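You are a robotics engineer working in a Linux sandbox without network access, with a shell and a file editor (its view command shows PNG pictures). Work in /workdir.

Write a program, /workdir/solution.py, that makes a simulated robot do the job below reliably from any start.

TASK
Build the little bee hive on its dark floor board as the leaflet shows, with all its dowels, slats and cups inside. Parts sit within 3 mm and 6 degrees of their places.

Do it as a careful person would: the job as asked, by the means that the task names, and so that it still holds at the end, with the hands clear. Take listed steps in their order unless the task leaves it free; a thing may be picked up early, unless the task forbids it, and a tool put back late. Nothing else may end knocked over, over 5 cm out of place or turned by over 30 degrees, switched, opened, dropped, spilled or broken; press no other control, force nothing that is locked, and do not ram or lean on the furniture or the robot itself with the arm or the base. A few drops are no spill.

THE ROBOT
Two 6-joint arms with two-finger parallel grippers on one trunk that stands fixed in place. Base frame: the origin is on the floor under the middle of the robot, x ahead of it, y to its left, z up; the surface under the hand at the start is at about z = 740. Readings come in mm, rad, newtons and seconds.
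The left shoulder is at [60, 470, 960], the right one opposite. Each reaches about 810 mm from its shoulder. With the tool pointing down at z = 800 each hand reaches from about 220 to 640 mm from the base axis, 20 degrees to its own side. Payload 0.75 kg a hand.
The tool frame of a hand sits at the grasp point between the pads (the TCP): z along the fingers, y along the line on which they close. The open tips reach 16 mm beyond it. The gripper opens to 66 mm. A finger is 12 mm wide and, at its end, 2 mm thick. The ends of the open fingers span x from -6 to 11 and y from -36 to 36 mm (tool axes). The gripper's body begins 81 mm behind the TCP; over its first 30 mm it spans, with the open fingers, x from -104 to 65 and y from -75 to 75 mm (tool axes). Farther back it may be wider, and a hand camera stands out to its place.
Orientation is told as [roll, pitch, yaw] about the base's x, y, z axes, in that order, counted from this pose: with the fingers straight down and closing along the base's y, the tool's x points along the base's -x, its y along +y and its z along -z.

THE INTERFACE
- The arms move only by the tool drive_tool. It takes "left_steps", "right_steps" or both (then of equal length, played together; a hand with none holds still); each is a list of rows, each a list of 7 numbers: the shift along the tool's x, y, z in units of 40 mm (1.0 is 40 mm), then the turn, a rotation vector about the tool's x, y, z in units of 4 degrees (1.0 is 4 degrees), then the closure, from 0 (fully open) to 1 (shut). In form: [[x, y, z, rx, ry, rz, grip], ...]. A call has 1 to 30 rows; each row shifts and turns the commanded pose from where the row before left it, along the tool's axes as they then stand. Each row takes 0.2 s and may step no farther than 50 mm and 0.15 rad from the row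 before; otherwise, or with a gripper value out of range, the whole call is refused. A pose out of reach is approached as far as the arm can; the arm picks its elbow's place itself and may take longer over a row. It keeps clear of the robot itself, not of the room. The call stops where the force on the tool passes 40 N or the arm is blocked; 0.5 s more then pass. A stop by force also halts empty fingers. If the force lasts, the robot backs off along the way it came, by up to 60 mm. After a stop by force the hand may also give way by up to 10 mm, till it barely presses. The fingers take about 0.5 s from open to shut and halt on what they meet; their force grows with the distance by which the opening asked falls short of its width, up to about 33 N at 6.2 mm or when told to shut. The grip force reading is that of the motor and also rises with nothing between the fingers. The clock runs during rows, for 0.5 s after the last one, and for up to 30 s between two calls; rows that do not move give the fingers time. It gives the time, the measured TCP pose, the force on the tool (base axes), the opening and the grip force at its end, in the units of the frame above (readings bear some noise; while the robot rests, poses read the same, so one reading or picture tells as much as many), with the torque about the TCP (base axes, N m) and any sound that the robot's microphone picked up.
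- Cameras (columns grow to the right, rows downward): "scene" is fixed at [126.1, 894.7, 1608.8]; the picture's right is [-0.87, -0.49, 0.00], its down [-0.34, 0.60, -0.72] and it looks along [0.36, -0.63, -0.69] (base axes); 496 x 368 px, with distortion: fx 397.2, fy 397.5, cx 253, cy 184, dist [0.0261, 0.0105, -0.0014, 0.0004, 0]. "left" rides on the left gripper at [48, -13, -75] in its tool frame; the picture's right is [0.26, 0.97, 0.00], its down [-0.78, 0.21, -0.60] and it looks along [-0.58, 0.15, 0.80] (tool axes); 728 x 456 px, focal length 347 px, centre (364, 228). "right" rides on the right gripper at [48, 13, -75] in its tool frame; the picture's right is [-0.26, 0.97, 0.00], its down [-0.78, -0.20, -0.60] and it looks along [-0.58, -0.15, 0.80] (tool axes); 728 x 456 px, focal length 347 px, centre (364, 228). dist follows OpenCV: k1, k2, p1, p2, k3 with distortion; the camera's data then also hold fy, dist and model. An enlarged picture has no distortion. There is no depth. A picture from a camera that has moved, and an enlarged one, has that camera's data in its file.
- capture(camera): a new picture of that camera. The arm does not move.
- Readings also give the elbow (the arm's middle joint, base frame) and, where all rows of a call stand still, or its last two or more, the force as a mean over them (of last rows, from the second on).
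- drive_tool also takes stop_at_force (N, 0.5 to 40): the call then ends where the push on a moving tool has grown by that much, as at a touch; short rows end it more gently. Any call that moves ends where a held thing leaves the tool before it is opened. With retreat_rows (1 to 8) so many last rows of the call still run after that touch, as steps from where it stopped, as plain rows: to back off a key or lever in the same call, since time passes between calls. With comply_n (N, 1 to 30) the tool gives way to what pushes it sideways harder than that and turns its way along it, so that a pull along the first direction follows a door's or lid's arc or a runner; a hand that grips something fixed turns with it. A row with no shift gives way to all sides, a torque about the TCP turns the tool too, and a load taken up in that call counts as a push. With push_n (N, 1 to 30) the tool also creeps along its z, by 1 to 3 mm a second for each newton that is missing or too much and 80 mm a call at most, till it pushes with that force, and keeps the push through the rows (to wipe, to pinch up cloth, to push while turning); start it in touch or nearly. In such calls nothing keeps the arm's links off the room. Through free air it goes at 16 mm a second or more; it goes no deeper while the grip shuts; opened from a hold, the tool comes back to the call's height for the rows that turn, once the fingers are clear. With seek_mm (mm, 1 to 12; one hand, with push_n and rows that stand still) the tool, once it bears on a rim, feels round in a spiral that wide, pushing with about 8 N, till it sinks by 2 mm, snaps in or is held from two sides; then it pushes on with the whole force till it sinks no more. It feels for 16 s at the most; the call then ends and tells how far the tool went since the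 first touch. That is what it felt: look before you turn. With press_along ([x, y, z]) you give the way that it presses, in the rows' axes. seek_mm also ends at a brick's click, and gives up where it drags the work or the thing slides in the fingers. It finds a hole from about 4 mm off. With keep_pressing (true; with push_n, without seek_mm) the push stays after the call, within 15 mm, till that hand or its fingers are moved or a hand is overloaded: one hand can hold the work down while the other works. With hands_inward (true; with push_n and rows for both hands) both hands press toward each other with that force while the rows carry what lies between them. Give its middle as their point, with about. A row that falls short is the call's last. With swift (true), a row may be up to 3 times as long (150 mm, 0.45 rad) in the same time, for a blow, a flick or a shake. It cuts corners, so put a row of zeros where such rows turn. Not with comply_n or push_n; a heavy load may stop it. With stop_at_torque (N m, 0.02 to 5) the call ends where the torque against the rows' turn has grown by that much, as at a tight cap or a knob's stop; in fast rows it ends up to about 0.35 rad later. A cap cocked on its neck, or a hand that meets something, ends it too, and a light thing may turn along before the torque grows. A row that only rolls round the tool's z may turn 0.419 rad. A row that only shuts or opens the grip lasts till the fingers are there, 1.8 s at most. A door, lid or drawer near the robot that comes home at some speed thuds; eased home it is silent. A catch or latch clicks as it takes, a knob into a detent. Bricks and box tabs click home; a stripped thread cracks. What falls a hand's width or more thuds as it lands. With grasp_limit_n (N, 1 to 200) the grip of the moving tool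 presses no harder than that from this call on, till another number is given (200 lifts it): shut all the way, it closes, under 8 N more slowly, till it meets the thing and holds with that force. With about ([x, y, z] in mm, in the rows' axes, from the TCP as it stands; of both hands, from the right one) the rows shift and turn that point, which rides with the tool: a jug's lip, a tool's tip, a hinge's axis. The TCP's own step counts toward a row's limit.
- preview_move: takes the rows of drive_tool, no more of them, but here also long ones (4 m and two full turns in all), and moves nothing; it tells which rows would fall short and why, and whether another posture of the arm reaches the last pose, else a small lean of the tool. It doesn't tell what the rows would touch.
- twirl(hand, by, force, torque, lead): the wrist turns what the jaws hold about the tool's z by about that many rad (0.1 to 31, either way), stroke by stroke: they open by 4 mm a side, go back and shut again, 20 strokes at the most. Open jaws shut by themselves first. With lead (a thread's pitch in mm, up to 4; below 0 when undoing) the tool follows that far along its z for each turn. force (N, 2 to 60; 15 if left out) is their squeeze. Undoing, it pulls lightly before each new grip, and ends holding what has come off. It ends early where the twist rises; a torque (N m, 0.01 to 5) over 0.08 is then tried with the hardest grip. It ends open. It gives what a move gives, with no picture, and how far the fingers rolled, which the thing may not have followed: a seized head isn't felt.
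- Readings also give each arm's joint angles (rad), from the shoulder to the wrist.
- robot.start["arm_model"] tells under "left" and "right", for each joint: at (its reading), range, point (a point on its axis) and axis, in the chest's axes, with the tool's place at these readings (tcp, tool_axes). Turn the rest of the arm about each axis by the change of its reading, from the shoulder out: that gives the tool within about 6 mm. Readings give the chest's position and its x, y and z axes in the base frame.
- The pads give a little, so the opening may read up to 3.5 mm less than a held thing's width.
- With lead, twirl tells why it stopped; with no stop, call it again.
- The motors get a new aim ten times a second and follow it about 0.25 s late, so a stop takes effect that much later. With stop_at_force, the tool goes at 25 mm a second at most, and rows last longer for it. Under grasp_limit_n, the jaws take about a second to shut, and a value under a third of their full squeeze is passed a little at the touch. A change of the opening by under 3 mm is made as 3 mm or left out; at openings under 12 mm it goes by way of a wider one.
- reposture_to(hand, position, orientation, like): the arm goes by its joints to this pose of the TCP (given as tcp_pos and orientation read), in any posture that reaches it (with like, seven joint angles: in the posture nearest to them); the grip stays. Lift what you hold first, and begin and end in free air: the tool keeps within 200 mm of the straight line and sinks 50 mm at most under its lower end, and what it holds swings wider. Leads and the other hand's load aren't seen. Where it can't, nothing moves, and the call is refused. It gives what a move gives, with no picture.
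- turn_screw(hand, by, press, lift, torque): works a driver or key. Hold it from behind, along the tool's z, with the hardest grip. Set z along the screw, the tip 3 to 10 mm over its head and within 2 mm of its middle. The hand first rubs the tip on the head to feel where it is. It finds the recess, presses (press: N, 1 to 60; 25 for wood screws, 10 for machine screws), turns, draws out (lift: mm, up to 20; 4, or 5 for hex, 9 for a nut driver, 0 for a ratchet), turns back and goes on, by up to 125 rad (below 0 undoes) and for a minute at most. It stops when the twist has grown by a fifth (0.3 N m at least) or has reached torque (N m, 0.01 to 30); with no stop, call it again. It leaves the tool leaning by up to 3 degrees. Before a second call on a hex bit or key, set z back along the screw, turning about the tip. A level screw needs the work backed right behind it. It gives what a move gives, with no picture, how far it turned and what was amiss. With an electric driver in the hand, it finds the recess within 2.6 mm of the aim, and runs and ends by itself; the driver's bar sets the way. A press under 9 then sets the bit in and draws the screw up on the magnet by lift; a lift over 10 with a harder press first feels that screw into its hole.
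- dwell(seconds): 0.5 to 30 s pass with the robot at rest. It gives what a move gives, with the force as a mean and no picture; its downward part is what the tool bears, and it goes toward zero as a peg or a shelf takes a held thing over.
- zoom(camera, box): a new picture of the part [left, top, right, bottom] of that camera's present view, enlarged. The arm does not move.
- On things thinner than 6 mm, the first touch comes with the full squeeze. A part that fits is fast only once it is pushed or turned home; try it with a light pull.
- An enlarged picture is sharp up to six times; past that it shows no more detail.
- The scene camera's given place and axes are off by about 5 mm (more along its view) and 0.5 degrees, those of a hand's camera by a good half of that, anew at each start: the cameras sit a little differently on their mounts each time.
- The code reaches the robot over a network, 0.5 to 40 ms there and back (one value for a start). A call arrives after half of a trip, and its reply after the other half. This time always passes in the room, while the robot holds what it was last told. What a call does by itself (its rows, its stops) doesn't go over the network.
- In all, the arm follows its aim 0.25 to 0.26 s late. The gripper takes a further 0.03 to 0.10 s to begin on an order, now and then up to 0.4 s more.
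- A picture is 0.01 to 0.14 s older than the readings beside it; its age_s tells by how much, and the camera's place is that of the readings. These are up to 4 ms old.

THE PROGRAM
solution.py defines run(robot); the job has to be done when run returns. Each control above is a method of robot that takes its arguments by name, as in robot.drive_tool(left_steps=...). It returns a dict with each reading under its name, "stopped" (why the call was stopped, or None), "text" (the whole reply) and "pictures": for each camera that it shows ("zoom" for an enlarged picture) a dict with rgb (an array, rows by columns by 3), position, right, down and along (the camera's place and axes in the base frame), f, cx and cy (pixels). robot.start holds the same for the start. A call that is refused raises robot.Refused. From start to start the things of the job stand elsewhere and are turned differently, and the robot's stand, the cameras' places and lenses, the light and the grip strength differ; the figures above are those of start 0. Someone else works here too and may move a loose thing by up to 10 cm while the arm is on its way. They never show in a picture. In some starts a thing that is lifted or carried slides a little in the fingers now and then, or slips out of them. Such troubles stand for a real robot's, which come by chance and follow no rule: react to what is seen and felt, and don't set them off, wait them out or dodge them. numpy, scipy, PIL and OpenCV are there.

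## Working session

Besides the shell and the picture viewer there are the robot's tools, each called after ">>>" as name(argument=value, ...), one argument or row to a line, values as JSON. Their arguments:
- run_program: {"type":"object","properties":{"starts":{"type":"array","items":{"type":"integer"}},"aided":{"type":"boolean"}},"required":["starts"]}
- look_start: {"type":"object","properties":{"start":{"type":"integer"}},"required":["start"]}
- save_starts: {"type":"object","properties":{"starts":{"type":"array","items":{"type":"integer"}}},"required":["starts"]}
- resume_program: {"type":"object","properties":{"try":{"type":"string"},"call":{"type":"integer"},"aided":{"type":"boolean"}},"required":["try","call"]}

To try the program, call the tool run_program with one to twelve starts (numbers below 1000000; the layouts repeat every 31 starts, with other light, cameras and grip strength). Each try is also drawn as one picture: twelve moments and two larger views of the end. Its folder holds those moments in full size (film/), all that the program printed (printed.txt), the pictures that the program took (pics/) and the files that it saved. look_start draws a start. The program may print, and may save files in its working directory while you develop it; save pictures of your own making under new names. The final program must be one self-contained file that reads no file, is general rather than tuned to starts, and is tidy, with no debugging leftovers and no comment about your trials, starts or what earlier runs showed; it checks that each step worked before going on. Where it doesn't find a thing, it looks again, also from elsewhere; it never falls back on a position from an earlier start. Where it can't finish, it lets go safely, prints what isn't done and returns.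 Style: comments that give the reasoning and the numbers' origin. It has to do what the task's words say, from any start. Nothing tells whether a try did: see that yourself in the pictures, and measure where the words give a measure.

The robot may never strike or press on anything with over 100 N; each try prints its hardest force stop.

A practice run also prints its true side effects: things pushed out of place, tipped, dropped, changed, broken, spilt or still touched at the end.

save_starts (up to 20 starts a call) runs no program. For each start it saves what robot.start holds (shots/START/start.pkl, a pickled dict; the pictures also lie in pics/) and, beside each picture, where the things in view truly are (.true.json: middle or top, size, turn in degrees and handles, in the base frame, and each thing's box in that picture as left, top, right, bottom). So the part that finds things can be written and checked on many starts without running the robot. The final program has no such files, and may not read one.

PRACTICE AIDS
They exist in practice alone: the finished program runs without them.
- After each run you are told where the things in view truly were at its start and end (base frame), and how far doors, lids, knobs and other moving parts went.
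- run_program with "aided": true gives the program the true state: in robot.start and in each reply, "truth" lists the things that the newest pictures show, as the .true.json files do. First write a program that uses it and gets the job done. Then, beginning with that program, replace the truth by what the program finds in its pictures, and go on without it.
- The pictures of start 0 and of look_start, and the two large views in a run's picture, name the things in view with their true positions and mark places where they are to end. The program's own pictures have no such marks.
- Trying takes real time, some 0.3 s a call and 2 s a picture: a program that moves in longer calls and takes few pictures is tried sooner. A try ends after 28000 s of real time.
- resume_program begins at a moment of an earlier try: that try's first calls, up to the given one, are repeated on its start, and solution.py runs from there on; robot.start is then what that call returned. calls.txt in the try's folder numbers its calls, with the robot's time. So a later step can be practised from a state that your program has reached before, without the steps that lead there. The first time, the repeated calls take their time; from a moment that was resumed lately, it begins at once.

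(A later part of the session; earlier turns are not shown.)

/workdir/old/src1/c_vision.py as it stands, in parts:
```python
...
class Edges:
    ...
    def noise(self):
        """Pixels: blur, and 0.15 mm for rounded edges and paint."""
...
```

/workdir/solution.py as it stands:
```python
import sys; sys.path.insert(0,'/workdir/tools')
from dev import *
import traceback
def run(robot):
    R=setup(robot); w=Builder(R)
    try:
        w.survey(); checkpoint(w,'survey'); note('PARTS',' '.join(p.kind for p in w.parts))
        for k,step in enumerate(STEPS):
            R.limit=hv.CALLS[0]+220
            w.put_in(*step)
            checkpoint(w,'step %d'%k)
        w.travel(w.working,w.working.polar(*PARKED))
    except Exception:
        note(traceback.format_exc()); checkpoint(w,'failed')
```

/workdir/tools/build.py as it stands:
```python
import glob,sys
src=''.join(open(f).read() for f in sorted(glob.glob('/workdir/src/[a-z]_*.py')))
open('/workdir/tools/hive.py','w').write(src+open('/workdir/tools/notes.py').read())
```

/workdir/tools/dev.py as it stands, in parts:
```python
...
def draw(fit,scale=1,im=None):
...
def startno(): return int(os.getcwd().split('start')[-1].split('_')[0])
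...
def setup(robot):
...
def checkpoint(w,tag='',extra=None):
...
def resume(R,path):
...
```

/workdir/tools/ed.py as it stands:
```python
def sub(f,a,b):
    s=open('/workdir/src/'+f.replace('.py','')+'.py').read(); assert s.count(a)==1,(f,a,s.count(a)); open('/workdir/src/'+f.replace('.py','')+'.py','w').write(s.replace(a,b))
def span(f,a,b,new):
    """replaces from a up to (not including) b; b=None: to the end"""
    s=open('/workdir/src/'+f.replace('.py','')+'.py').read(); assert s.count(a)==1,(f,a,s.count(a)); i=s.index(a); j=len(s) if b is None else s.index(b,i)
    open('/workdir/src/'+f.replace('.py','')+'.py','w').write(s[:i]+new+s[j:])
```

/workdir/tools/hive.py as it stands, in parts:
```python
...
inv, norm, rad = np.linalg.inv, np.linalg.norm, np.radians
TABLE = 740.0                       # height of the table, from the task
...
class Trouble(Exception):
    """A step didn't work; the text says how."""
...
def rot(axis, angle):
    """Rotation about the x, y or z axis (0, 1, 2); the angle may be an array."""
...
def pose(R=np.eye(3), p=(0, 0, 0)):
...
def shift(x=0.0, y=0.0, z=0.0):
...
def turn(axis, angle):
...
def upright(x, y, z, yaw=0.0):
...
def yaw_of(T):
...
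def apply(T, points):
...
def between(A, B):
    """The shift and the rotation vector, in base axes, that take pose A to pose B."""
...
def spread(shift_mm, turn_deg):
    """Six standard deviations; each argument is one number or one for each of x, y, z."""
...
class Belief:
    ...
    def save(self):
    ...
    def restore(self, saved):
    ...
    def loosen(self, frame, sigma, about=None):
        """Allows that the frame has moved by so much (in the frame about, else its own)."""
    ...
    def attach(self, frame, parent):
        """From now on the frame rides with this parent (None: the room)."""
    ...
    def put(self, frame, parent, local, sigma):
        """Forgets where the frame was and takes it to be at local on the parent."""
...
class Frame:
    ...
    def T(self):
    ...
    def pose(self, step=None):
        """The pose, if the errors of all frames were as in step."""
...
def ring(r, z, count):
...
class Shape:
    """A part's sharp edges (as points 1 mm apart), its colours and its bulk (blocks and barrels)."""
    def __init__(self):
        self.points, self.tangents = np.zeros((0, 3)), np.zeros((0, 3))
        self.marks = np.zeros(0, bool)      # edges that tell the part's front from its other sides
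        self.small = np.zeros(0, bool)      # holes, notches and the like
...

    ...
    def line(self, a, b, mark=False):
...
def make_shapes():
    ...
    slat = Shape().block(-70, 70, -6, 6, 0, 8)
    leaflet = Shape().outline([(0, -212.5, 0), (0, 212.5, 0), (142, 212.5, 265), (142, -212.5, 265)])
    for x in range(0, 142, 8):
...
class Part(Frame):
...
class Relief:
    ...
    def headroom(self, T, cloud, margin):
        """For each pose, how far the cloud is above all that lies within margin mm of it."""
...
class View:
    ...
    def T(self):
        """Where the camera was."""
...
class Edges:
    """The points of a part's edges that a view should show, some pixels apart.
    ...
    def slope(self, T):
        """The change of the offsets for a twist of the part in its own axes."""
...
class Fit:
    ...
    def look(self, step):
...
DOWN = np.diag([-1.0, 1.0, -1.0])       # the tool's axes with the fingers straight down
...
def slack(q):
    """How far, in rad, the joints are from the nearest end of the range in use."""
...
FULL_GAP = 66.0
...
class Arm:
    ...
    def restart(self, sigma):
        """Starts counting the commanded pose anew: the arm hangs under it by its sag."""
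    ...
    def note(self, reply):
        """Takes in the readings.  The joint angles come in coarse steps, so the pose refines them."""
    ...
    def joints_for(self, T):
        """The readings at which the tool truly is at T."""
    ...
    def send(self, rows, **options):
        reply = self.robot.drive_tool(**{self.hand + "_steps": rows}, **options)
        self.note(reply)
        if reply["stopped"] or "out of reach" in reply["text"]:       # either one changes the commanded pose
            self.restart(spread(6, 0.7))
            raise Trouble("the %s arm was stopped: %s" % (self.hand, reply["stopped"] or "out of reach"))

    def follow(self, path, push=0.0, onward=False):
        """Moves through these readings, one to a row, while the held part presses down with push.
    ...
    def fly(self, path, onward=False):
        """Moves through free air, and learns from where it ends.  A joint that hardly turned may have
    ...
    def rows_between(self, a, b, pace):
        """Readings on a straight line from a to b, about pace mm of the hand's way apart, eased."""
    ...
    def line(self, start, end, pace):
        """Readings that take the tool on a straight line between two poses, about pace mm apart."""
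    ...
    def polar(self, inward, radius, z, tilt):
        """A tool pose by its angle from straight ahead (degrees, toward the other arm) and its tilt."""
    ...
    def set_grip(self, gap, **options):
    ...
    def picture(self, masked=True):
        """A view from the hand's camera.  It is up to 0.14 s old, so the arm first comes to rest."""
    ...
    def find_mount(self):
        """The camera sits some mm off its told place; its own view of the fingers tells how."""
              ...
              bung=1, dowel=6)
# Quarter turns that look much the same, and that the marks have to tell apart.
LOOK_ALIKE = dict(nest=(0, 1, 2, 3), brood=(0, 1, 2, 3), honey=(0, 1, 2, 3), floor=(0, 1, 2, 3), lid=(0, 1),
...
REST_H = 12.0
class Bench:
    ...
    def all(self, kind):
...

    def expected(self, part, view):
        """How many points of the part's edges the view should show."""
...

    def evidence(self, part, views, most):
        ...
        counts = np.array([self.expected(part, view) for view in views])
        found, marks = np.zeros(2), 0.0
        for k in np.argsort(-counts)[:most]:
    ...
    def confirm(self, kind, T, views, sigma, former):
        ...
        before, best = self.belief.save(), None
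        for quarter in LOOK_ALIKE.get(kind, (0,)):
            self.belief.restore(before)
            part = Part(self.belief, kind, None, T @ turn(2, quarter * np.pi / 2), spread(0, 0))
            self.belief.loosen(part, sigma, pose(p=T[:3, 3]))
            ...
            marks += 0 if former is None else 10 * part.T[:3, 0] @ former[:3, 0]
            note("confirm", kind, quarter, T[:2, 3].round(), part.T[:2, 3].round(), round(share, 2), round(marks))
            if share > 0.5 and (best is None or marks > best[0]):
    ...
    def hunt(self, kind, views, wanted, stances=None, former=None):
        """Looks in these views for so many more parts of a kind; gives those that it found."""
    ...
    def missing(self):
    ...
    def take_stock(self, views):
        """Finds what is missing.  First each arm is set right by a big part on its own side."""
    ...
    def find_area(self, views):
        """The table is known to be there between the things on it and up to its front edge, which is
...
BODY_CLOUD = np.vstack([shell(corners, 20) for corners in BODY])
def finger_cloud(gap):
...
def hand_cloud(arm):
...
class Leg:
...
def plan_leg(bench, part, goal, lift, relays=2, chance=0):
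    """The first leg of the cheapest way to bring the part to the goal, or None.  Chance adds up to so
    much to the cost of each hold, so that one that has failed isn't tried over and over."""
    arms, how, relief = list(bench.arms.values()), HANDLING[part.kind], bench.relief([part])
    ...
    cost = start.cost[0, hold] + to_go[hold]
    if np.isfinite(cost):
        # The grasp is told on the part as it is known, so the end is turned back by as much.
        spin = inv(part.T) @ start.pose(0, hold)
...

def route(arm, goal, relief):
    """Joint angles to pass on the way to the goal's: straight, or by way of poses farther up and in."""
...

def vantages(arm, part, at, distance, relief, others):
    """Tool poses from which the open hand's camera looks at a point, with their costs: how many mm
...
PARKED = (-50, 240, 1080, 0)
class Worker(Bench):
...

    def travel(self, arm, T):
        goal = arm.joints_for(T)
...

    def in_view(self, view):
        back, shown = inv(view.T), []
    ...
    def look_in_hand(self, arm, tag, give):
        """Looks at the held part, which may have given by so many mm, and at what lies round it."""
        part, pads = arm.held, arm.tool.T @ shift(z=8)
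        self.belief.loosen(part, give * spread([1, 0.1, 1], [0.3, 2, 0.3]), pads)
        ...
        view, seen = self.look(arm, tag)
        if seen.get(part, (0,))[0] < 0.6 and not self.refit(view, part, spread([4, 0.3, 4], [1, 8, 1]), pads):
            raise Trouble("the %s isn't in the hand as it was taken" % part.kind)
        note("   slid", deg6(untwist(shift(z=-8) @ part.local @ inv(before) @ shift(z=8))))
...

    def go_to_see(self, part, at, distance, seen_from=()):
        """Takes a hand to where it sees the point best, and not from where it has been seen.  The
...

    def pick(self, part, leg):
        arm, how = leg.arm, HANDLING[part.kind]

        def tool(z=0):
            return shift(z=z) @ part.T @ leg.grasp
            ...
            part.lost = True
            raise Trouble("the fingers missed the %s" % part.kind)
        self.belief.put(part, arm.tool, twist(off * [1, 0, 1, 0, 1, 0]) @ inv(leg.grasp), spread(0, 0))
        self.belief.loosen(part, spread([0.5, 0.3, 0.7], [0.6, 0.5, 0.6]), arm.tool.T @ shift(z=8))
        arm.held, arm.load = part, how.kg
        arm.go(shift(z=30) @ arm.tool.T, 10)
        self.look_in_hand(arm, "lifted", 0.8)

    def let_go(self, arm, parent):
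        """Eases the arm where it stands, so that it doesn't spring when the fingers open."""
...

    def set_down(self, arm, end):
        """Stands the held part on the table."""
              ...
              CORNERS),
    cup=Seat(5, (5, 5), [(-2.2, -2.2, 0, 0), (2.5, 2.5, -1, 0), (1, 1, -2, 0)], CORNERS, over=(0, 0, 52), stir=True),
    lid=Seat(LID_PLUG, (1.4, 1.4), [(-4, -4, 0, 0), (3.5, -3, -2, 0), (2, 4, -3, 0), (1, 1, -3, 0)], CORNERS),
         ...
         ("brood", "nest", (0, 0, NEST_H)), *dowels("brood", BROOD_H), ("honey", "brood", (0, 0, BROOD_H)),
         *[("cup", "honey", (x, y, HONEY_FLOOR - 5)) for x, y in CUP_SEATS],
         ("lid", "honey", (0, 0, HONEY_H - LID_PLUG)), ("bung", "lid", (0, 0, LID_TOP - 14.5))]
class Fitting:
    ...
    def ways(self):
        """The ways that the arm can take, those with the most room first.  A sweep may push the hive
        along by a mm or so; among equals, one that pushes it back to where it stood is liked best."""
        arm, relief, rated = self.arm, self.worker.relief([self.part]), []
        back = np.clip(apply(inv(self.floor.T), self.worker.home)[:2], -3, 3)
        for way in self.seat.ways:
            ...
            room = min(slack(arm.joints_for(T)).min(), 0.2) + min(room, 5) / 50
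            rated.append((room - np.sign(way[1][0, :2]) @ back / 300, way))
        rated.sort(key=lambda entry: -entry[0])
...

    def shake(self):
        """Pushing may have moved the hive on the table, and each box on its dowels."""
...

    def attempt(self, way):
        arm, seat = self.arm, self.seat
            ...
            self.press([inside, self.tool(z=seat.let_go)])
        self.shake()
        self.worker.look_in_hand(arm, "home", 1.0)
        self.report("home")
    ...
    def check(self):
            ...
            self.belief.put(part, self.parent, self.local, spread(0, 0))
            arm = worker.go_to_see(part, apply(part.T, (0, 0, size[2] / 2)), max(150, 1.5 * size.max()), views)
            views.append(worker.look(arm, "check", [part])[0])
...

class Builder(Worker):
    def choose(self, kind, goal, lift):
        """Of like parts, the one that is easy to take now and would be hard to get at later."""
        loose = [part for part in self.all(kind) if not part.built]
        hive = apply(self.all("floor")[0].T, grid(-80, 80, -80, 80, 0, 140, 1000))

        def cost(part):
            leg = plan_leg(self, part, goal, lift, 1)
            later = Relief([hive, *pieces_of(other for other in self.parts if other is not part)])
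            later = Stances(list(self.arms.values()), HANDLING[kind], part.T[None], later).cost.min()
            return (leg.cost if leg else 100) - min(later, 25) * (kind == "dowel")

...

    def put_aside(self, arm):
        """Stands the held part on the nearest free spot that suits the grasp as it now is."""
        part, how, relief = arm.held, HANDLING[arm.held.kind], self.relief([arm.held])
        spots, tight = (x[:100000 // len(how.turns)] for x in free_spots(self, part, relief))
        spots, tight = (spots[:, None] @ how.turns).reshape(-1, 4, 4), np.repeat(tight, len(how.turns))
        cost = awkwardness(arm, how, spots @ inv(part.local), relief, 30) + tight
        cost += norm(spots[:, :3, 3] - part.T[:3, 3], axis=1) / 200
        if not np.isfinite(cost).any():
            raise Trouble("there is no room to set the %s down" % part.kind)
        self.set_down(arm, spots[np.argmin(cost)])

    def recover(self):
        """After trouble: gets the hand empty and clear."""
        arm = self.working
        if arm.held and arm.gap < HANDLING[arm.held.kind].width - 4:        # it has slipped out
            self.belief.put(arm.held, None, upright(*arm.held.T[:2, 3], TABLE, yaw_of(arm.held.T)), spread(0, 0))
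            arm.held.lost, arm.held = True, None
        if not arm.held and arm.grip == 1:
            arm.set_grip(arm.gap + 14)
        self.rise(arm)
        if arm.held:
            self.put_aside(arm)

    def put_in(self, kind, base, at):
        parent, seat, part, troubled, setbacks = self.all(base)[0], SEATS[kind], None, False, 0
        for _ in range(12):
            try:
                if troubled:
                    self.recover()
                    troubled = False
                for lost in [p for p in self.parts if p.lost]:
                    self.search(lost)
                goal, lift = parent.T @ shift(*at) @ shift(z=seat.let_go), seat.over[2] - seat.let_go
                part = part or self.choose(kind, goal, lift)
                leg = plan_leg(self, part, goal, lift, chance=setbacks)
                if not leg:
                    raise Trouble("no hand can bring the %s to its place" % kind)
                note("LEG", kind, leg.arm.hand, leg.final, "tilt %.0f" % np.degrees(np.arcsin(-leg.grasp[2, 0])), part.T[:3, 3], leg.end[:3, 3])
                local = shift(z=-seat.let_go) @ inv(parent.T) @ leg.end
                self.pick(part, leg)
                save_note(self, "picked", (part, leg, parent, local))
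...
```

```bash
cd /workdir && python3 - <<'EOF'
import sys; sys.path.insert(0,'tools')
from ed import *
span('g_bench','# Quarter turns that look','REST_H','''# Turns and shifts after which a part looks much the same, and that its marks have to tell apart.
QUARTERS, SLIDES = turn(2, rad([0, 90, 180, 270])), np.array([0, -10, 10, -20, 20])
LOOK_ALIKE = dict(nest=QUARTERS, brood=QUARTERS, honey=QUARTERS, floor=QUARTERS, lid=QUARTERS[:2],
                  tray=QUARTERS[::2], plate=QUARTERS[::2], slat=shift(x=SLIDES), rest=shift(y=SLIDES))
''')
sub('g_bench','''        for quarter in LOOK_ALIKE.get(kind, (0,)):
            self.belief.restore(before)
            part = Part(self.belief, kind, None, T @ turn(2, quarter * np.pi / 2), spread(0, 0))''','''        for change in LOOK_ALIKE.get(kind, [np.eye(4)]):
            self.belief.restore(before)
            part = Part(self.belief, kind, None, T @ change, spread(0, 0))''')
sub('g_bench','note("confirm", kind, quarter, T[:2, 3].round()','note("confirm", kind, (T @ change)[:2, 3].round()')
sub('c_shapes','''    leaflet = Shape().outline''','''    slat.marks, rest.marks = np.abs(slat.points[:, 0]) == 70, np.abs(rest.points[:, 1]) == 60
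    leaflet = Shape().outline''')
sub('c_shapes',"# edges that tell the part's front from its other sides","# edges that tell the part's front, or where it ends")
EOF
python3 tools/build.py; (python3 tools/stock_test.py 020_start{9,2,3,4,5,7} > /tmp/o1 & python3 tools/stock_test.py 020_start{12,13,14,16,17,31} > /tmp/o2; wait; cat /tmp/o1 /tmp/o2); grep -E "slat|rest" /tmp/st_020_start14.log
```

```text
020_start9 22s {} [0.0 4.0] worst 2.7 
020_start2 22s {} [-12.0  -2.0] worst 5.1 br 5,-0/-0.9
020_start3 24s {} [-6.0 -1.0] worst 1.8 
020_start4 23s {} [10.0  5.0] worst 3.7 
020_start5 23s {} [-7.0 -1.0] worst 3.6 
020_start7 24s {} [-2.0 -3.0] worst 3.7 
020_start12 23s {} [-5.0  0.0] worst 1.2 
020_start13 21s {} [-1.0 -4.0] worst 7.2 li -7,-1/-0.5 br 5,-1/-0.4 cu -6,2/0.0
020_start14 23s {} [-3.0  1.0] worst 10.0 sl -10,2/-0.3
020_start16 23s {} [ 6.0 -4.0] worst 3.0 
020_start17 22s {} [ 1.0 -1.0] worst 1.8 
020_start31 22s {} [-1.0  5.0] worst 0.9 
0 confirm slat [ 495.0 -135.0] [ 492.0 -135.0] 0.85 8
0 confirm slat [ 504.0 -138.0] [ 502.0 -138.0] 0.74 -12
0 confirm slat [ 485.0 -133.0] [ 490.0 -135.0] 0.83 10
0 confirm slat [ 514.0 -140.0] [ 509.0 -138.0] 0.72 -8
0 confirm slat [ 475.0 -131.0] [ 486.0 -135.0] 0.83 11
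0 confirm slat [ 485.0 -178.0] [ 492.0 -180.0] 0.72 -14
0 confirm slat [ 475.0 -176.0] [ 489.0 -180.0] 0.72 -13
0 confirm slat [ 495.0 -181.0] [ 500.0 -182.0] 0.64 -14
0 confirm slat [ 465.0 -174.0] [ 466.0 -173.0] 0.76 -10
0 confirm slat [ 504.0 -183.0] [ 515.0 -187.0] 0.58 -15
0 confirm slat [ 474.0 -219.0] [ 487.0 -222.0] 0.69 -13
0 confirm slat [ 484.0 -221.0] [ 490.0 -222.0] 0.69 -13
0 confirm slat [ 465.0 -216.0] [ 465.0 -215.0] 0.87 12
0 confirm slat [ 494.0 -224.0] [ 485.0 -220.0] 0.72 -13
0 confirm slat [ 455.0 -214.0] [ 451.0 -212.0] 0.71 -13
0 confirm rest [ 472.0 -175.0] [ 474.0 -176.0] 0.85 25
0 confirm rest [ 475.0 -165.0] [ 474.0 -175.0] 0.85 25
0 confirm rest [ 470.0 -184.0] [ 474.0 -176.0] 0.85 24
0 confirm rest [ 477.0 -155.0] [ 475.0 -174.0] 0.83 26
0 confirm rest [ 467.0 -194.0] [ 473.0 -177.0] 0.84 25
```

```bash
cd /workdir && cat > /tmp/f.py <<'EOF'
import sys; sys.path.insert(0,'/workdir/tools')
from sv import *
w,views=survey_views(sys.argv[1]); V=sum(views.values(),[]); w.take_stock(V)
sl=w.all('slat'); c=np.array([w.expected(sl[1],v) for v in V]); ims=[]
for k in np.argsort(-c)[:4]:
    f=Fit(V[k],sl,w.parts,0); im=draw(f,3); uv=np.vstack([e.uv for e in f.edges]).mean(0)*3
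    x,y=int(max(uv[0]-330,0)),int(max(uv[1]-260,0)); im=im[y:y+520,x:x+660]; ims.append(np.pad(im,((0,520-im.shape[0]),(0,660-im.shape[1]),(0,0))))
cv2.imwrite('/workdir/view/a.png',np.vstack([np.hstack(ims[:2]),np.hstack(ims[2:])]))
EOF
python3 /tmp/f.py 020_start14
```

```text
(no output)
```

View /workdir/view/a.png

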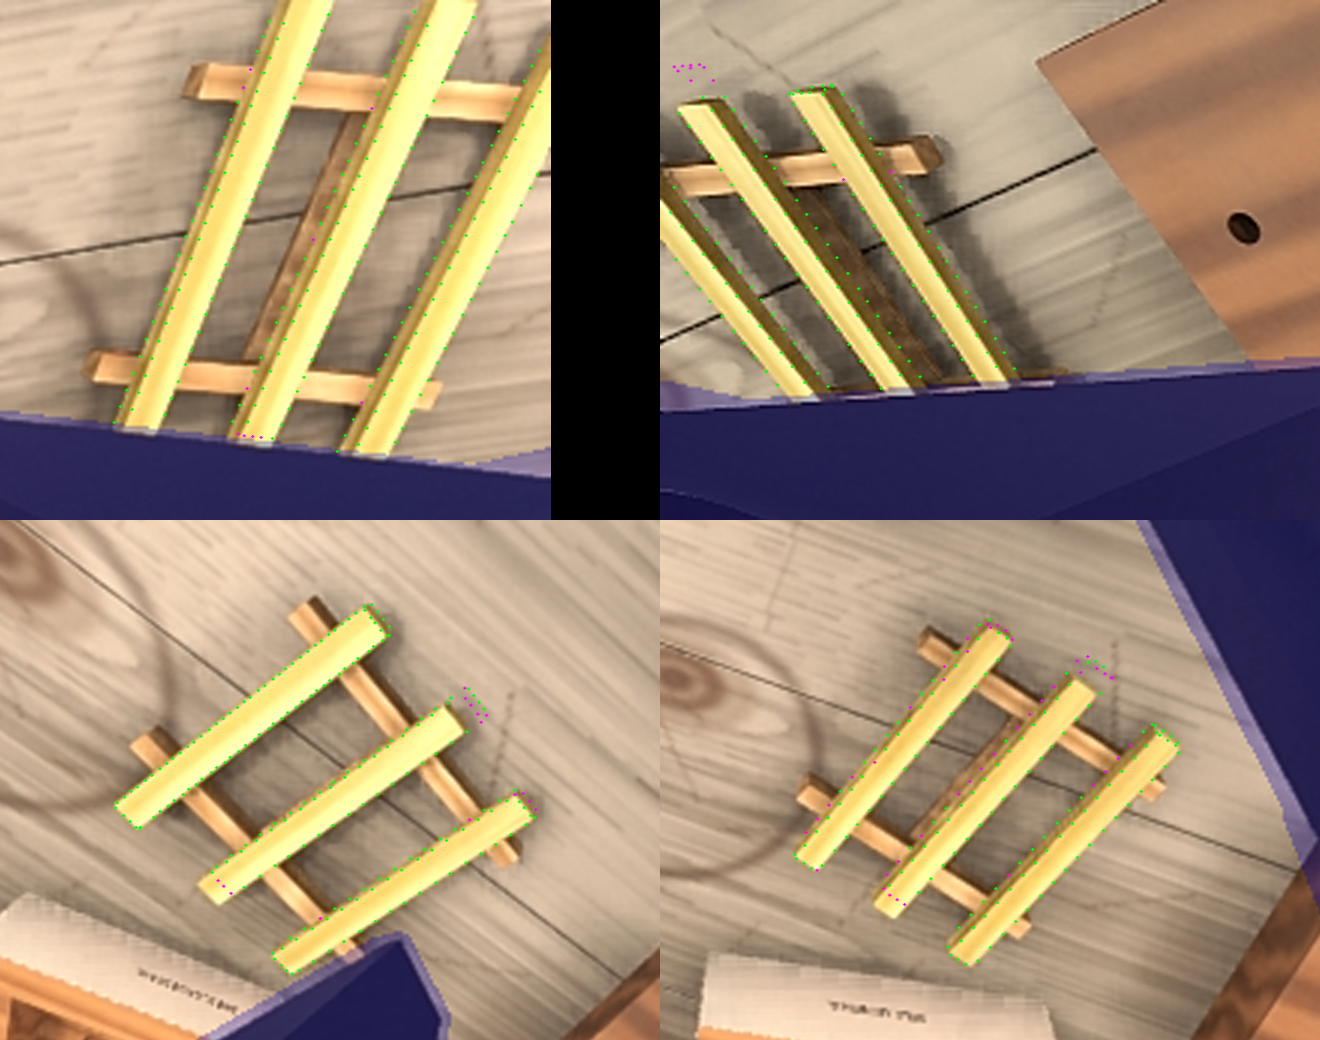

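```bash
cd /workdir && python3 - <<'EOF'
import sys; sys.path.insert(0,'tools')
from ed import *
span('g_bench','    def expected(self','        found, marks = np.zeros(2)','''    def expected(self, part, view, extra=0):
        """How many points of the part's edges the view should show; a mark counts so much extra."""
        back = inv(view.T)
        edges = Edges(view, part, {p: back @ p.T for p in [part, *self.parts]}, 6)
        return len(edges.uv) + extra * edges.marks.sum()

    def evidence(self, part, views, most):
        """Fits the part in the views that show most of it.  Gives the share of its edges that was
        found, and the number of marks found less those missed."""
        counts = np.array([self.expected(part, view, 10 * (part.kind == "slat")) for view in views])
''')
EOF
python3 tools/build.py; (OFF='[22,6]' python3 tools/stock_test.py 020_start{9,2,3,4,5,7} > /tmp/o1 & OFF='[-22,-6]' python3 tools/stock_test.py 020_start{12,13,14,16,17,31} > /tmp/o2; wait; cat /tmp/o1 /tmp/o2); grep -E "slat|rest" /tmp/st_020_start14.log
```

```text
020_start9 20s {} [13.0  6.0] worst 5.2 br -5,1/0.6
020_start2 21s {} [9.0 6.0] worst 3.2 
020_start3 21s {} [7.0 3.0] worst 5.7 li 5,2/0.3 cu 6,0/0.0
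020_start4 20s {} [16.0  9.0] worst 4.4 
020_start5 21s {} [9.0 4.0] worst 1.3 
020_start7 22s {} [20.0  4.0] worst 5.8 li 5,1/1.1 br -5,1/0.1 do -6,-2/0.0
020_start12 22s {} [-11.0  -4.0] worst 2.4 
020_start13 20s {} [ -6.0 -10.0] worst 10.4 li -10,-2/-0.8 br 8,-2/-0.7 ho -5,-3/-1.2 sl -5,1/-1.0 cu -9,2/0.0 do 6,-0/0.0 do 5,-1/0.0 do 6,-0/0.0
020_start14 21s {} [-11.0  -6.0] worst 7.3 li -7,-1/-1.2 br 6,-0/-0.5 cu -5,0/0.0
020_start16 21s {} [-3.0 -7.0] worst 4.2 
020_start17 21s {} [-8.0 -4.0] worst 1.4 
020_start31 21s {} [-10.0  -3.0] worst 2.4 
0 confirm slat [ 486.0 -140.0] [ 483.0 -141.0] 0.81 12
0 confirm slat [ 495.0 -142.0] [ 486.0 -140.0] 0.79 11
0 confirm slat [ 476.0 -137.0] [ 480.0 -140.0] 0.81 12
0 confirm slat [ 505.0 -145.0] [ 489.0 -140.0] 0.76 10
0 confirm slat [ 466.0 -135.0] [ 476.0 -140.0] 0.81 12
0 confirm slat [ 475.0 -184.0] [ 473.0 -181.0] 0.84 8
0 confirm slat [ 465.0 -181.0] [ 470.0 -180.0] 0.77 13
0 confirm slat [ 484.0 -186.0] [ 475.0 -180.0] 0.77 12
0 confirm slat [ 455.0 -179.0] [ 467.0 -180.0] 0.77 13
0 confirm slat [ 494.0 -188.0] [ 478.0 -181.0] 0.81 7
0 confirm slat [ 464.0 -225.0] [ 461.0 -222.0] 0.82 15
0 confirm slat [ 473.0 -227.0] [ 463.0 -221.0] 0.87 12
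0 confirm slat [ 454.0 -222.0] [ 459.0 -222.0] 0.82 16
0 confirm slat [ 483.0 -230.0] [ 465.0 -221.0] 0.86 12
0 confirm slat [ 444.0 -220.0] [ 457.0 -222.0] 0.82 16
0 confirm rest [ 467.0 -181.0] [ 466.0 -181.0] 0.84 24
0 confirm rest [ 469.0 -171.0] [ 467.0 -181.0] 0.85 25
0 confirm rest [ 464.0 -191.0] [ 466.0 -181.0] 0.85 26
0 confirm rest [ 472.0 -162.0] [ 467.0 -180.0] 0.83 25
0 confirm rest [ 462.0 -200.0] [ 464.0 -183.0] 0.83 23
```

```bash
cd /workdir && python3 - <<'EOF'
import sys; sys.path.insert(0,'tools')
from ed import *
# ---- skills
span('i_skills','    def travel(self','    def in_view','''    def other(self, arm):
        return next(other for other in self.arms.values() if other is not arm)

    def travel(self, arm, T):
        goal = arm.joints_for(T)
        if slack(goal) < -0.01:
            raise Trouble("the %s arm can't reach there" % arm.hand)
        path = [arm.q]
        for q in route(arm, goal, self.relief([arm.held], [self.other(arm)])):
            if np.abs(q - path[-1]).max() > 1e-6:
                path += list(arm.rows_between(path[-1], q, 30 if arm.held else 42))
        arm.fly(path[1:] or path)
        note("travel", arm.hand, len(path), deg6(between(T, arm.tool.T)))

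    def park(self, arm):
        if norm(arm.tool.T[:3, 3] - arm.polar(*PARKED)[:3, 3]) > 80:
            self.travel(arm, arm.polar(*PARKED))

    def take_turn(self, arm):
        """Only one arm works at a time; the other waits beside the table."""
        self.working = arm
        self.park(self.other(arm))

    def free_hand(self, arm):
        """Opens the empty hand fully, where there is room for that."""
        self.rise(arm, 6)
        arm.set_grip(FULL_GAP)

    def look_round(self, again=True):
        """Looks over the whole table with both hands for what is missing; again, from other places."""
        views, aside, z = [], again * self.rng.uniform(5, 20), 1070 - again * self.rng.uniform(20, 50)
        for arm in self.arms.values():
            self.take_turn(arm)
            self.free_hand(arm)
            for k, inward in enumerate((58, 32, 5, -22)):
                for radius, tilt in ((240, -22), (370, -8), (505, 5))[::(-1) ** k]:
                    T = arm.polar(inward - aside, radius + 30 * (k == 0), z, tilt + 8 * (k == 0))
                    if slack(arm.joints_for(T)) > 0 and self.relief().headroom(T[None], hand_cloud(arm), 20) > 20:
                        self.travel(arm, T)
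                        views.append(arm.picture())
        self.take_stock(views)
        return views

    def survey(self):
        for arm in self.arms.values():
            self.travel(arm, arm.polar(-22, 240, 1070, -22))
            arm.find_mount()
        views = self.look_round(again=False)
        for _ in range(2):
            if self.missing():
                views += self.look_round()
        if not self.all("floor"):
            raise Trouble("the floor board can't be found")
        self.find_area(views)
        self.home = self.all("floor")[0].T[:3, 3]

''')
sub('i_skills','''        if seen.get(part, (0,))[0] < 0.6 and not self.refit(view, part, spread([4, 0.3, 4], [1, 8, 1]), pads):
            raise Trouble("the %s isn't in the hand as it was taken" % part.kind)''','''        share, count = seen.get(part, (0, 0))
        if share < 0.6 and not self.refit(view, part, spread([4, 0.3, 4], [1, 8, 1]), pads) and count > 30:
            raise Trouble("the %s isn't in the hand as it was taken" % part.kind)''')
sub('i_skills','''"""Looks at the held part, which may have given by so many mm, and at what lies round it."""''','''"""Looks at the held part, which may have given by so many mm, and at what lies round it.
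        Where hardly any of it shows, it is taken to be as it was."""''')
span('i_skills','    def go_to_see(','    def pick(','''    def go_to_see(self, parts, at, distance, seen_from=()):
        """Takes a hand to where it sees the parts round a point best, and not from where they have
        been seen.  The hand at work is liked better than the one that is parked."""
        eyes = np.reshape([view.T[:3, 3] for view in seen_from] + [[0, 0, 0]], (-1, 3))
        for arms in ([self.working], self.arms.values()):
            options = [(cost + 5 * np.exp(-(norm(eyes - T[:3, 3], axis=1).min() / 150) ** 2), arm, T)
                       for arm in arms for cost, T in vantages(self, arm, parts, at, distance)]
            if options:
                _, arm, T = min(options, key=lambda option: option[0])
                self.take_turn(arm)
                self.free_hand(arm)
                self.travel(arm, T)
                return arm
        raise Trouble("no hand can look at the %s" % parts[0].kind)

    def search(self, part, anew=False):
        """Finds a lost part, or finds any part anew.  The hive is known by its topmost big part."""
        group = [p for p in self.parts if p.built] if part.built else [part]
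        sign = max(group, key=lambda p: (p.shape.big, p.T[2, 3]))
        former, views = sign.T, []
        for offset in [(0, 0, 0), (0, 0, 0), *ring(130, 0, 5)]:
            try:
                arm = self.go_to_see([sign], former[:3, 3] + offset, 330, views)
            except Trouble:
                continue
            views.append(self.look(arm, "search")[0])
            if not part.lost and not anew:
                return
            if len(views) > 1:
                levels = [former[2, 3]] if part.built else [TABLE, TABLE + REST_H][:1 + (part.kind == "slat")]
                known, before = self.parts, self.belief.save()
                self.parts = [p for p in known if p not in group]
                found = [p.T for p in self.hunt(sign.kind, views, 1, [shift(z=z) for z in levels], former)]
                self.belief.restore(before)
                self.parts = known
                if found:
                    self.belief.put(part, None, found[0] @ inv(sign.T) @ part.T, spread([2, 2, 0.3], [0.2, 0.2, 1]))
                    part.lost = False
                    note("FOUND", part.kind, deg6(between(former, found[0])))
                    return
                if not part.lost:
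                    return
        if part.built:
            raise Trouble("the hive can't be found")
        self.parts.remove(part)
        self.look_round()

''')
span('i_skills','    def pick(','        def tool(z=0)','''    def take_hold(self, part, leg):
        """Closes the fingers on the part; gives the twist by which they missed the planned grasp."""
        arm, how = leg.arm, HANDLING[part.kind]

''')
sub('i_skills','''            raise Trouble("the fingers missed the %s" % part.kind)
''','''            raise Trouble("the fingers missed the %s" % part.kind)
        return off

    def pick(self, part, leg):
        arm, off = leg.arm, self.take_hold(part, leg)
''')
sub('i_skills','arm.held, arm.load = part, how.kg','arm.held, arm.load = part, HANDLING[part.kind].kg')
span('i_skills','    def let_go(','    def set_down','''    def release(self, arm, opening):
        """Eases the arm where it stands, so that it doesn't spring when the fingers open."""
        arm.held, arm.way = None, 0 * arm.way
        arm.follow([arm.q])
        arm.set_grip(opening)
        self.rise(arm)

    def let_go(self, arm, parent):
        self.belief.attach(arm.held, parent)
        self.release(arm, HANDLING[arm.held.kind].opening)

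    def shake(self):
        """Pushing may have moved the hive on the table, and each box on its dowels."""
        for part in self.parts:
            if part.built and part.shape.big:
                self.belief.loosen(part, spread([1, 1, 0], [0, 0, 0.4]) * (1 if part.kind == "floor" else 0.6))

''')
# ---- plan
span('h_plan','def vantages(',None,'''def vantages(bench, arm, parts, at, distance, hands=()):
    """Tool poses from which the open hand's camera looks at a point, with their costs: how many mm
    of doubt a picture would leave of the parts' places, and a little for the arm's way."""
    out = at - arm.base.T[:3, 3]
    heading, tilt, side, row = np.array(list(itertools.product(
        np.arctan2(out[1], out[0]) + rad([-45, 0, 45]), rad(range(-25, 55, 15)), rad([-30, 0, 30]), (-0.45, -0.15)))).T
    R = rot(2, heading) @ rot(1, -tilt) @ rot(0, side) @ DOWN
    ahead = np.c_[0 * row, row, 1 + 0 * row] * (distance / np.hypot(1, row))[:, None]       # in the upper half
    T = pose(R, at - (R @ apply(arm.camera.local, ahead)[..., None])[..., 0])
    q, cloud = arm.joints_for(T), np.vstack([finger_cloud(FULL_GAP), BODY_CLOUD])
    good = (slack(q) > 0.08) & (bench.relief(hands=hands).headroom(T, cloud, 20) > 20)
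    near = {p: p.T for p in bench.parts if p in parts or norm(p.T[:3, 3] - at) < 250}

    def doubt(part, T):
        back, size = inv(T @ arm.camera.local), np.ptp(part.shape.points, axis=0).max() / 2
        e = Edges(arm.open_view, part, {p: back @ near[p] for p in near}, 8)
        J = e.slope(back @ near[part]) / e.noise[:, None]
        return np.sqrt(inv(J.T @ J / 4 + np.diag(spread(3, 3) ** -2)).diagonal() @ [1, 1, 4, size ** 2, size ** 2, 0])

    return [(sum(doubt(part, T) for part in parts) + 0.1 * norm(q - arm.q), T) for T, q in zip(T[good], q[good])]
''')
# ---- job
span('j_job','    def shake(self):','    def attempt','')
sub('j_job','        self.shake()\n','        self.worker.shake()\n')
sub('j_job','worker.go_to_see(part,','worker.go_to_see([part],')
sub('j_job','''A sweep may push the hive
        along by a mm or so; among equals, one that pushes it back to where it stood is liked best."""''','''A sweep may push the box
        along by a mm or two; among equals, one that pushes it back toward its place is liked best."""''')
sub('j_job','apply(inv(self.floor.T), self.worker.home)','apply(inv(self.parent.T), self.worker.home)')
sub('j_job','@ back / 300','@ back / 100')
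span('j_job','    def choose(self','        hive = apply','''    def choose(self, kind, goal, lift):
        """Of like parts, the one that is easy to take now and would be hard to get at later."""
        loose = [part for part in self.all(kind) if not part.built]
        if not loose:
            self.look_round()
            raise Trouble("no %s was in sight" % kind)
''')
span('j_job','    def put_aside(self',None,'''    def put_aside(self, arm):
        """Stands the held part on the nearest free spot that suits the grasp as it now is.  If it has
        turned too far in the fingers for that, it is let down leaning, and drops the last bit."""
        part, how, relief = arm.held, HANDLING[arm.held.kind], self.relief([arm.held])
        spots, tight = (x[:100000 // len(how.turns)] for x in free_spots(self, part, relief))
        spots, tight = (spots[:, None] @ how.turns).reshape(-1, 4, 4), np.repeat(tight, len(how.turns))
        tight = tight + norm(spots[:, :3, 3] - part.T[:3, 3], axis=1) / 200
        for stance in (np.eye(4), pose(rot(2, -yaw_of(part.T)) @ part.T[:3, :3])):
            low = min(apply(stance @ inv(part.local), how.fingers)[:, 2].min() - 1.5, apply(stance, part.shape.cloud)[:, 2].min())
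            ends = spots @ shift(z=-low) @ stance
            cost = awkwardness(arm, how, ends @ inv(part.local), relief, 30) + tight
            if np.isfinite(cost).any():
                self.set_down(arm, ends[np.argmin(cost)])
                return
        raise Trouble("there is no room to set the %s down" % part.kind)

    def recover(self):
        """After trouble: gets the hand empty and clear, and makes sure how the part then stands."""
        arm = self.working
        if arm.held and arm.gap < HANDLING[arm.held.kind].width - 4:        # it has slipped out
            self.belief.put(arm.held, None, upright(*arm.held.T[:2, 3], TABLE, yaw_of(arm.held.T)), spread(0, 0))
            arm.held.lost, arm.held = True, None
        if not arm.held and arm.grip == 1:
            self.release(arm, arm.gap + 14)
        self.rise(arm)
        if part := arm.held:
            self.put_aside(arm)
            self.search(part, anew=True)

    def persist(self, work, tries):
        """Does a piece of work till it says that it is done; it is told how often it has gone wrong."""
        setbacks, trouble = 0, None
        for _ in range(tries):
            try:
                if trouble:
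                    self.recover()
                    trouble = None
                for lost in [part for part in self.parts if part.lost]:
                    self.search(lost)
                if work(setbacks):
                    return
            except Trouble as error:
                note("TROUBLE", error)
                setbacks, trouble = setbacks + 1, error
        raise trouble or Trouble("it didn't come right in %d tries" % tries)

    def put_in(self, kind, base, at):
        parent, seat, part = self.all(base)[0], SEATS[kind], None

        def move(setbacks):
            nonlocal part
            goal, lift = parent.T @ shift(*at) @ shift(z=seat.let_go), seat.over[2] - seat.let_go
            if part not in self.parts:
                part = self.choose(kind, goal, lift)
            leg = plan_leg(self, part, goal, lift, chance=setbacks)
            note("LEG", kind, leg.arm.hand, leg.final, "tilt %.0f" % np.degrees(np.arcsin(-leg.grasp[2, 0])), part.T[:3, 3], leg.end[:3, 3])
            local = shift(z=-seat.let_go) @ inv(parent.T) @ leg.end
            self.pick(part, leg)
            save_note(self, "picked", (part, leg, parent, local))
            if leg.final:
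                part.built = Fitting(self, leg.arm, parent, local).run()
            else:
                self.set_down(leg.arm, leg.end)
            return part.built

        self.persist(move, 14)

    def misfit(self, box):
        """How a box stands against the floor board: x, y, and its turn in mm at 70 mm from the middle."""
        T = inv(self.all("floor")[0].T) @ box.T
        return np.r_[T[:2, 3], 70 * np.arctan(np.tan(yaw_of(T)))]

    def square_up(self, setbacks):
        """Each box has about 2 mm of play on its dowels, and fitting the later parts pushes it about.
        So one hand drags the stack by the lid till the lowest box stands right, then the next above
        it, and so on, while the other hand watches.  Tells whether there was nothing left to do."""
        floor, *boxes = stack = [self.all(kind)[0] for kind in ("floor", "nest", "brood", "honey", "lid")]
        lid, middle, views = boxes[-1], apply(boxes[1].T, (0, 0, 0)), []
        self.shake()
        for _ in range(2):
            views.append(self.look(self.go_to_see(stack[:4], middle, 330, views), "inspect")[0])
        note("MISFIT", *(self.misfit(box) for box in boxes))
        if floor.lost:
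            raise Trouble("the hive isn't where it was")
        if max(norm(self.misfit(box)) for box in boxes) < 1.4 + 0.3 * self.nudged:
            return True
        leg = plan_leg(self, lid, lid.T, 0, relays=0, chance=setbacks)
        arm, watcher = leg.arm, self.other(leg.arm)
        self.take_hold(lid, leg)
        options = vantages(self, watcher, stack[:4], middle, 330, [arm])
        if not options:
            raise Trouble("no hand can watch the hive")
        watcher.set_grip(FULL_GAP)
        self.travel(watcher, min(options, key=lambda option: option[0])[1])
        aim, axes, hold, last = np.zeros(3), floor.T, inv(floor.T) @ arm.tool.T, arm.tool.T
        self.shake()
        self.look(watcher, "watch")
        for box in boxes:
            for k in range(12):
                off = self.misfit(box)
                note(" nudge", box.kind, *(self.misfit(box) for box in boxes), "aim", aim, "F", arm.force)
                if norm(off) < (0.8 if k else 1.1):
                    break
                aim = np.clip(aim - off * np.clip(norm(off), 1.3, 2) / norm(off), [-12, -12, -5], [12, 12, 5])
                arm.follow(arm.line(last, last := axes @ upright(*aim[:2], 0, aim[2] / 70) @ hold, 1), onward=True)
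                self.shake()
                self.look(watcher, "watch")
        self.release(arm, HANDLING["lid"].opening)
        self.nudged += 1
        return False
''')
sub('j_job','class Builder(Worker):\n','class Builder(Worker):\n    nudged = 0              # how often the stack has been squared up\n\n')
sub('h_plan','''"""The first leg of the cheapest way to bring the part to the goal, or None.  Chance adds up to so
    much to''','''"""The first leg of the cheapest way to bring the part to the goal.  Chance adds up to so
    much to''')
span('h_plan','    if np.isfinite(cost):\n        # The grasp','def route','''    if not np.isfinite(cost):
        raise Trouble("no hand can bring the %s to its place" % part.kind)
    # The grasp is told on the part as it is known, so the end is turned back by as much.
    spin = inv(part.T) @ start.pose(0, hold)
    there = end.pose(0, hold) if via[hold] < 0 else spots.pose(via[hold], hold)
    arm, grasp = divmod(hold, len(how.grasps))
    return Leg(arms[arm], spin @ how.grasps[grasp], there @ inv(spin), via[hold] < 0, cost)


''')
sub('j_job','''            leg = plan_leg(self, part, goal, lift, 1)
''','''            try:
                now = plan_leg(self, part, goal, lift, 1).cost
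            except Trouble:
                now = 100
''')
sub('j_job','return (leg.cost if leg else 100) - min','return now - min')
sub('f_arm','''        reply = self.robot.drive_tool(**{self.hand + "_steps": rows}, **options)
''','''        try:
            reply = self.robot.drive_tool(**{self.hand + "_steps": rows}, **options)
        except self.robot.Refused as refusal:
            self.restart(spread(1.5, 0.15))
            raise Trouble("a move of the %s arm was refused: %s" % (self.hand, refusal))
''')
EOF
python3 tools/build.py; grep -h "as left" runs/020_*/log.txt | head -0; for r in 2 3 4 5 7 12 13 14 16 17 31; do awk '/LEG/{k=$3} /as left/{if(k=="cup"||k=="bung")printf "%s %s  ",k,$NF}' runs/020_start$r/log.txt; echo; done; tail -3 runs/020_start4/calls.txt; tail -2 runs/020_start4/log.txt; tail -2 runs/020_start14/calls.txt;  tail -2 runs/020_start14/log.txt
```

```text
cup -1.6  cup -2.3  bung 0.8  
cup -2.3  cup -2.1  bung 1.0  
cup -1.2  cup -2.2  bung 0.4  
cup -2.6  cup -1.7  bung 0.5  
cup -2.4  cup -2.1  bung 0.4  
cup -1.7  cup -2.2  bung 0.7  
cup -2.4  cup -2.5  bung 1.0  
cup -2.0  cup -2.3  bung 0.8  
cup -1.9  cup -2.2  bung 0.5  
cup -2.5  cup -2.4  bung 1.1  
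cup -1.8  cup -2.0  bung 0.9  
632 995.9 s drive_tool
633 996.2 s capture
634 1002.7 s drive_tool
633 CHECKPOINT step 16 t=996 cpu=83
634 travel left 24 [-0.8  1.0  2.7  0.3 -0.0  0.3]
663 1051.2 s capture
664 1056.9 s drive_tool
663 CHECKPOINT step 16 t=1051 cpu=101
664 travel left 20 [-1.6  0.5  1.8  0.3  0.2  0.6]
```

```bash
cd /workdir && python3 - <<'EOF'
import sys; sys.path.insert(0,'tools')
from ed import *
sub('j_job','cup=Seat(5, (5, 5)','cup=Seat(7, (5, 5)')
sub('j_job','HONEY_FLOOR - 5','HONEY_FLOOR - 7')
EOF
python3 tools/build.py; cat > tools/sq_dev.py <<'EOF'
import sys; sys.path.insert(0,'/workdir/tools')
from dev import *
import traceback,glob
def run(robot):
    R=setup(robot); w,_=resume(R,sorted(glob.glob('/workdir/runs/020_start%d/ck/0*.pkl'%startno()))[-1])
    try:
        w.persist(w.square_up,4)
        w.park(w.working)
    except Exception:
        note(traceback.format_exc()); checkpoint(w,'failed')
EOF
cp tools/sq_dev.py solution.py
```

```text
(no output)
```

>>> resume_program(
  try="020_start4",
  call=633,
  aided=true,
)

```text
start 4: the program ran to its end; ended at 1408 s after 439 calls; force stops 0; side effects: none; picture: runs/021_start4/film.png
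truly, at the start (base frame, mm): nest box middle [618.0, 181.0, 770.0], turned -85.0 degrees; brood box middle [561.0, 429.0, 765.0], turned 142.0 degrees; honey box middle [741.0, -234.0, 762.0], turned 6.0 degrees; hive lid middle [642.0, -491.0, 759.0], turned 154.0 degrees; hive dowel middle [356.0, 24.0, 755.0], turned 127.0 degrees; hive dowel middle [330.0, 270.0, 755.0], turned -101.0 degrees; hive dowel middle [361.0, 340.0, 755.0], turned -43.0 degrees; hive dowel middle [303.0, -25.0, 755.0], turned 118.0 degrees; hive dowel middle [504.0, 263.0, 755.0], turned 34.0 degrees; hive dowel middle [319.0, 441.0, 755.0], turned 2.0 degrees; entrance plate middle [370.0, -113.0, 765.0], turned 55.0 degrees; bamboo slat middle [419.0, -202.0, 756.0], turned -58.0 degrees; bamboo slat middle [441.0, -237.0, 756.0], turned -58.0 degrees; bamboo slat middle [463.0, -273.0, 756.0], turned -58.0 degrees; feeder cup middle [485.0, -353.0, 753.0], turned 126.0 degrees; feeder cup middle [306.0, -273.0, 753.0], turned -107.0 degrees
truly, at the end (base frame, mm): nest box middle [545.0, -31.0, 800.0], turned -90.0 degrees; brood box middle [551.0, -32.0, 855.0], turned -90.0 degrees; honey box middle [553.0, -34.0, 902.0], turned -90.0 degrees; hive lid middle [554.0, -35.0, 939.0], turned -90.0 degrees; entrance plate middle [459.0, -30.0, 799.0], turned -90.0 degrees; vent bung middle [554.0, -36.0, 941.0], turned -44.0 degrees; dowel block middle [415.0, 175.0, 749.0], turned -90.0 degrees; hive floor middle [542.0, -30.0, 755.0], turned -90.0 degrees; slat rest middle [441.0, -237.0, 746.0], turned -58.0 degrees
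```

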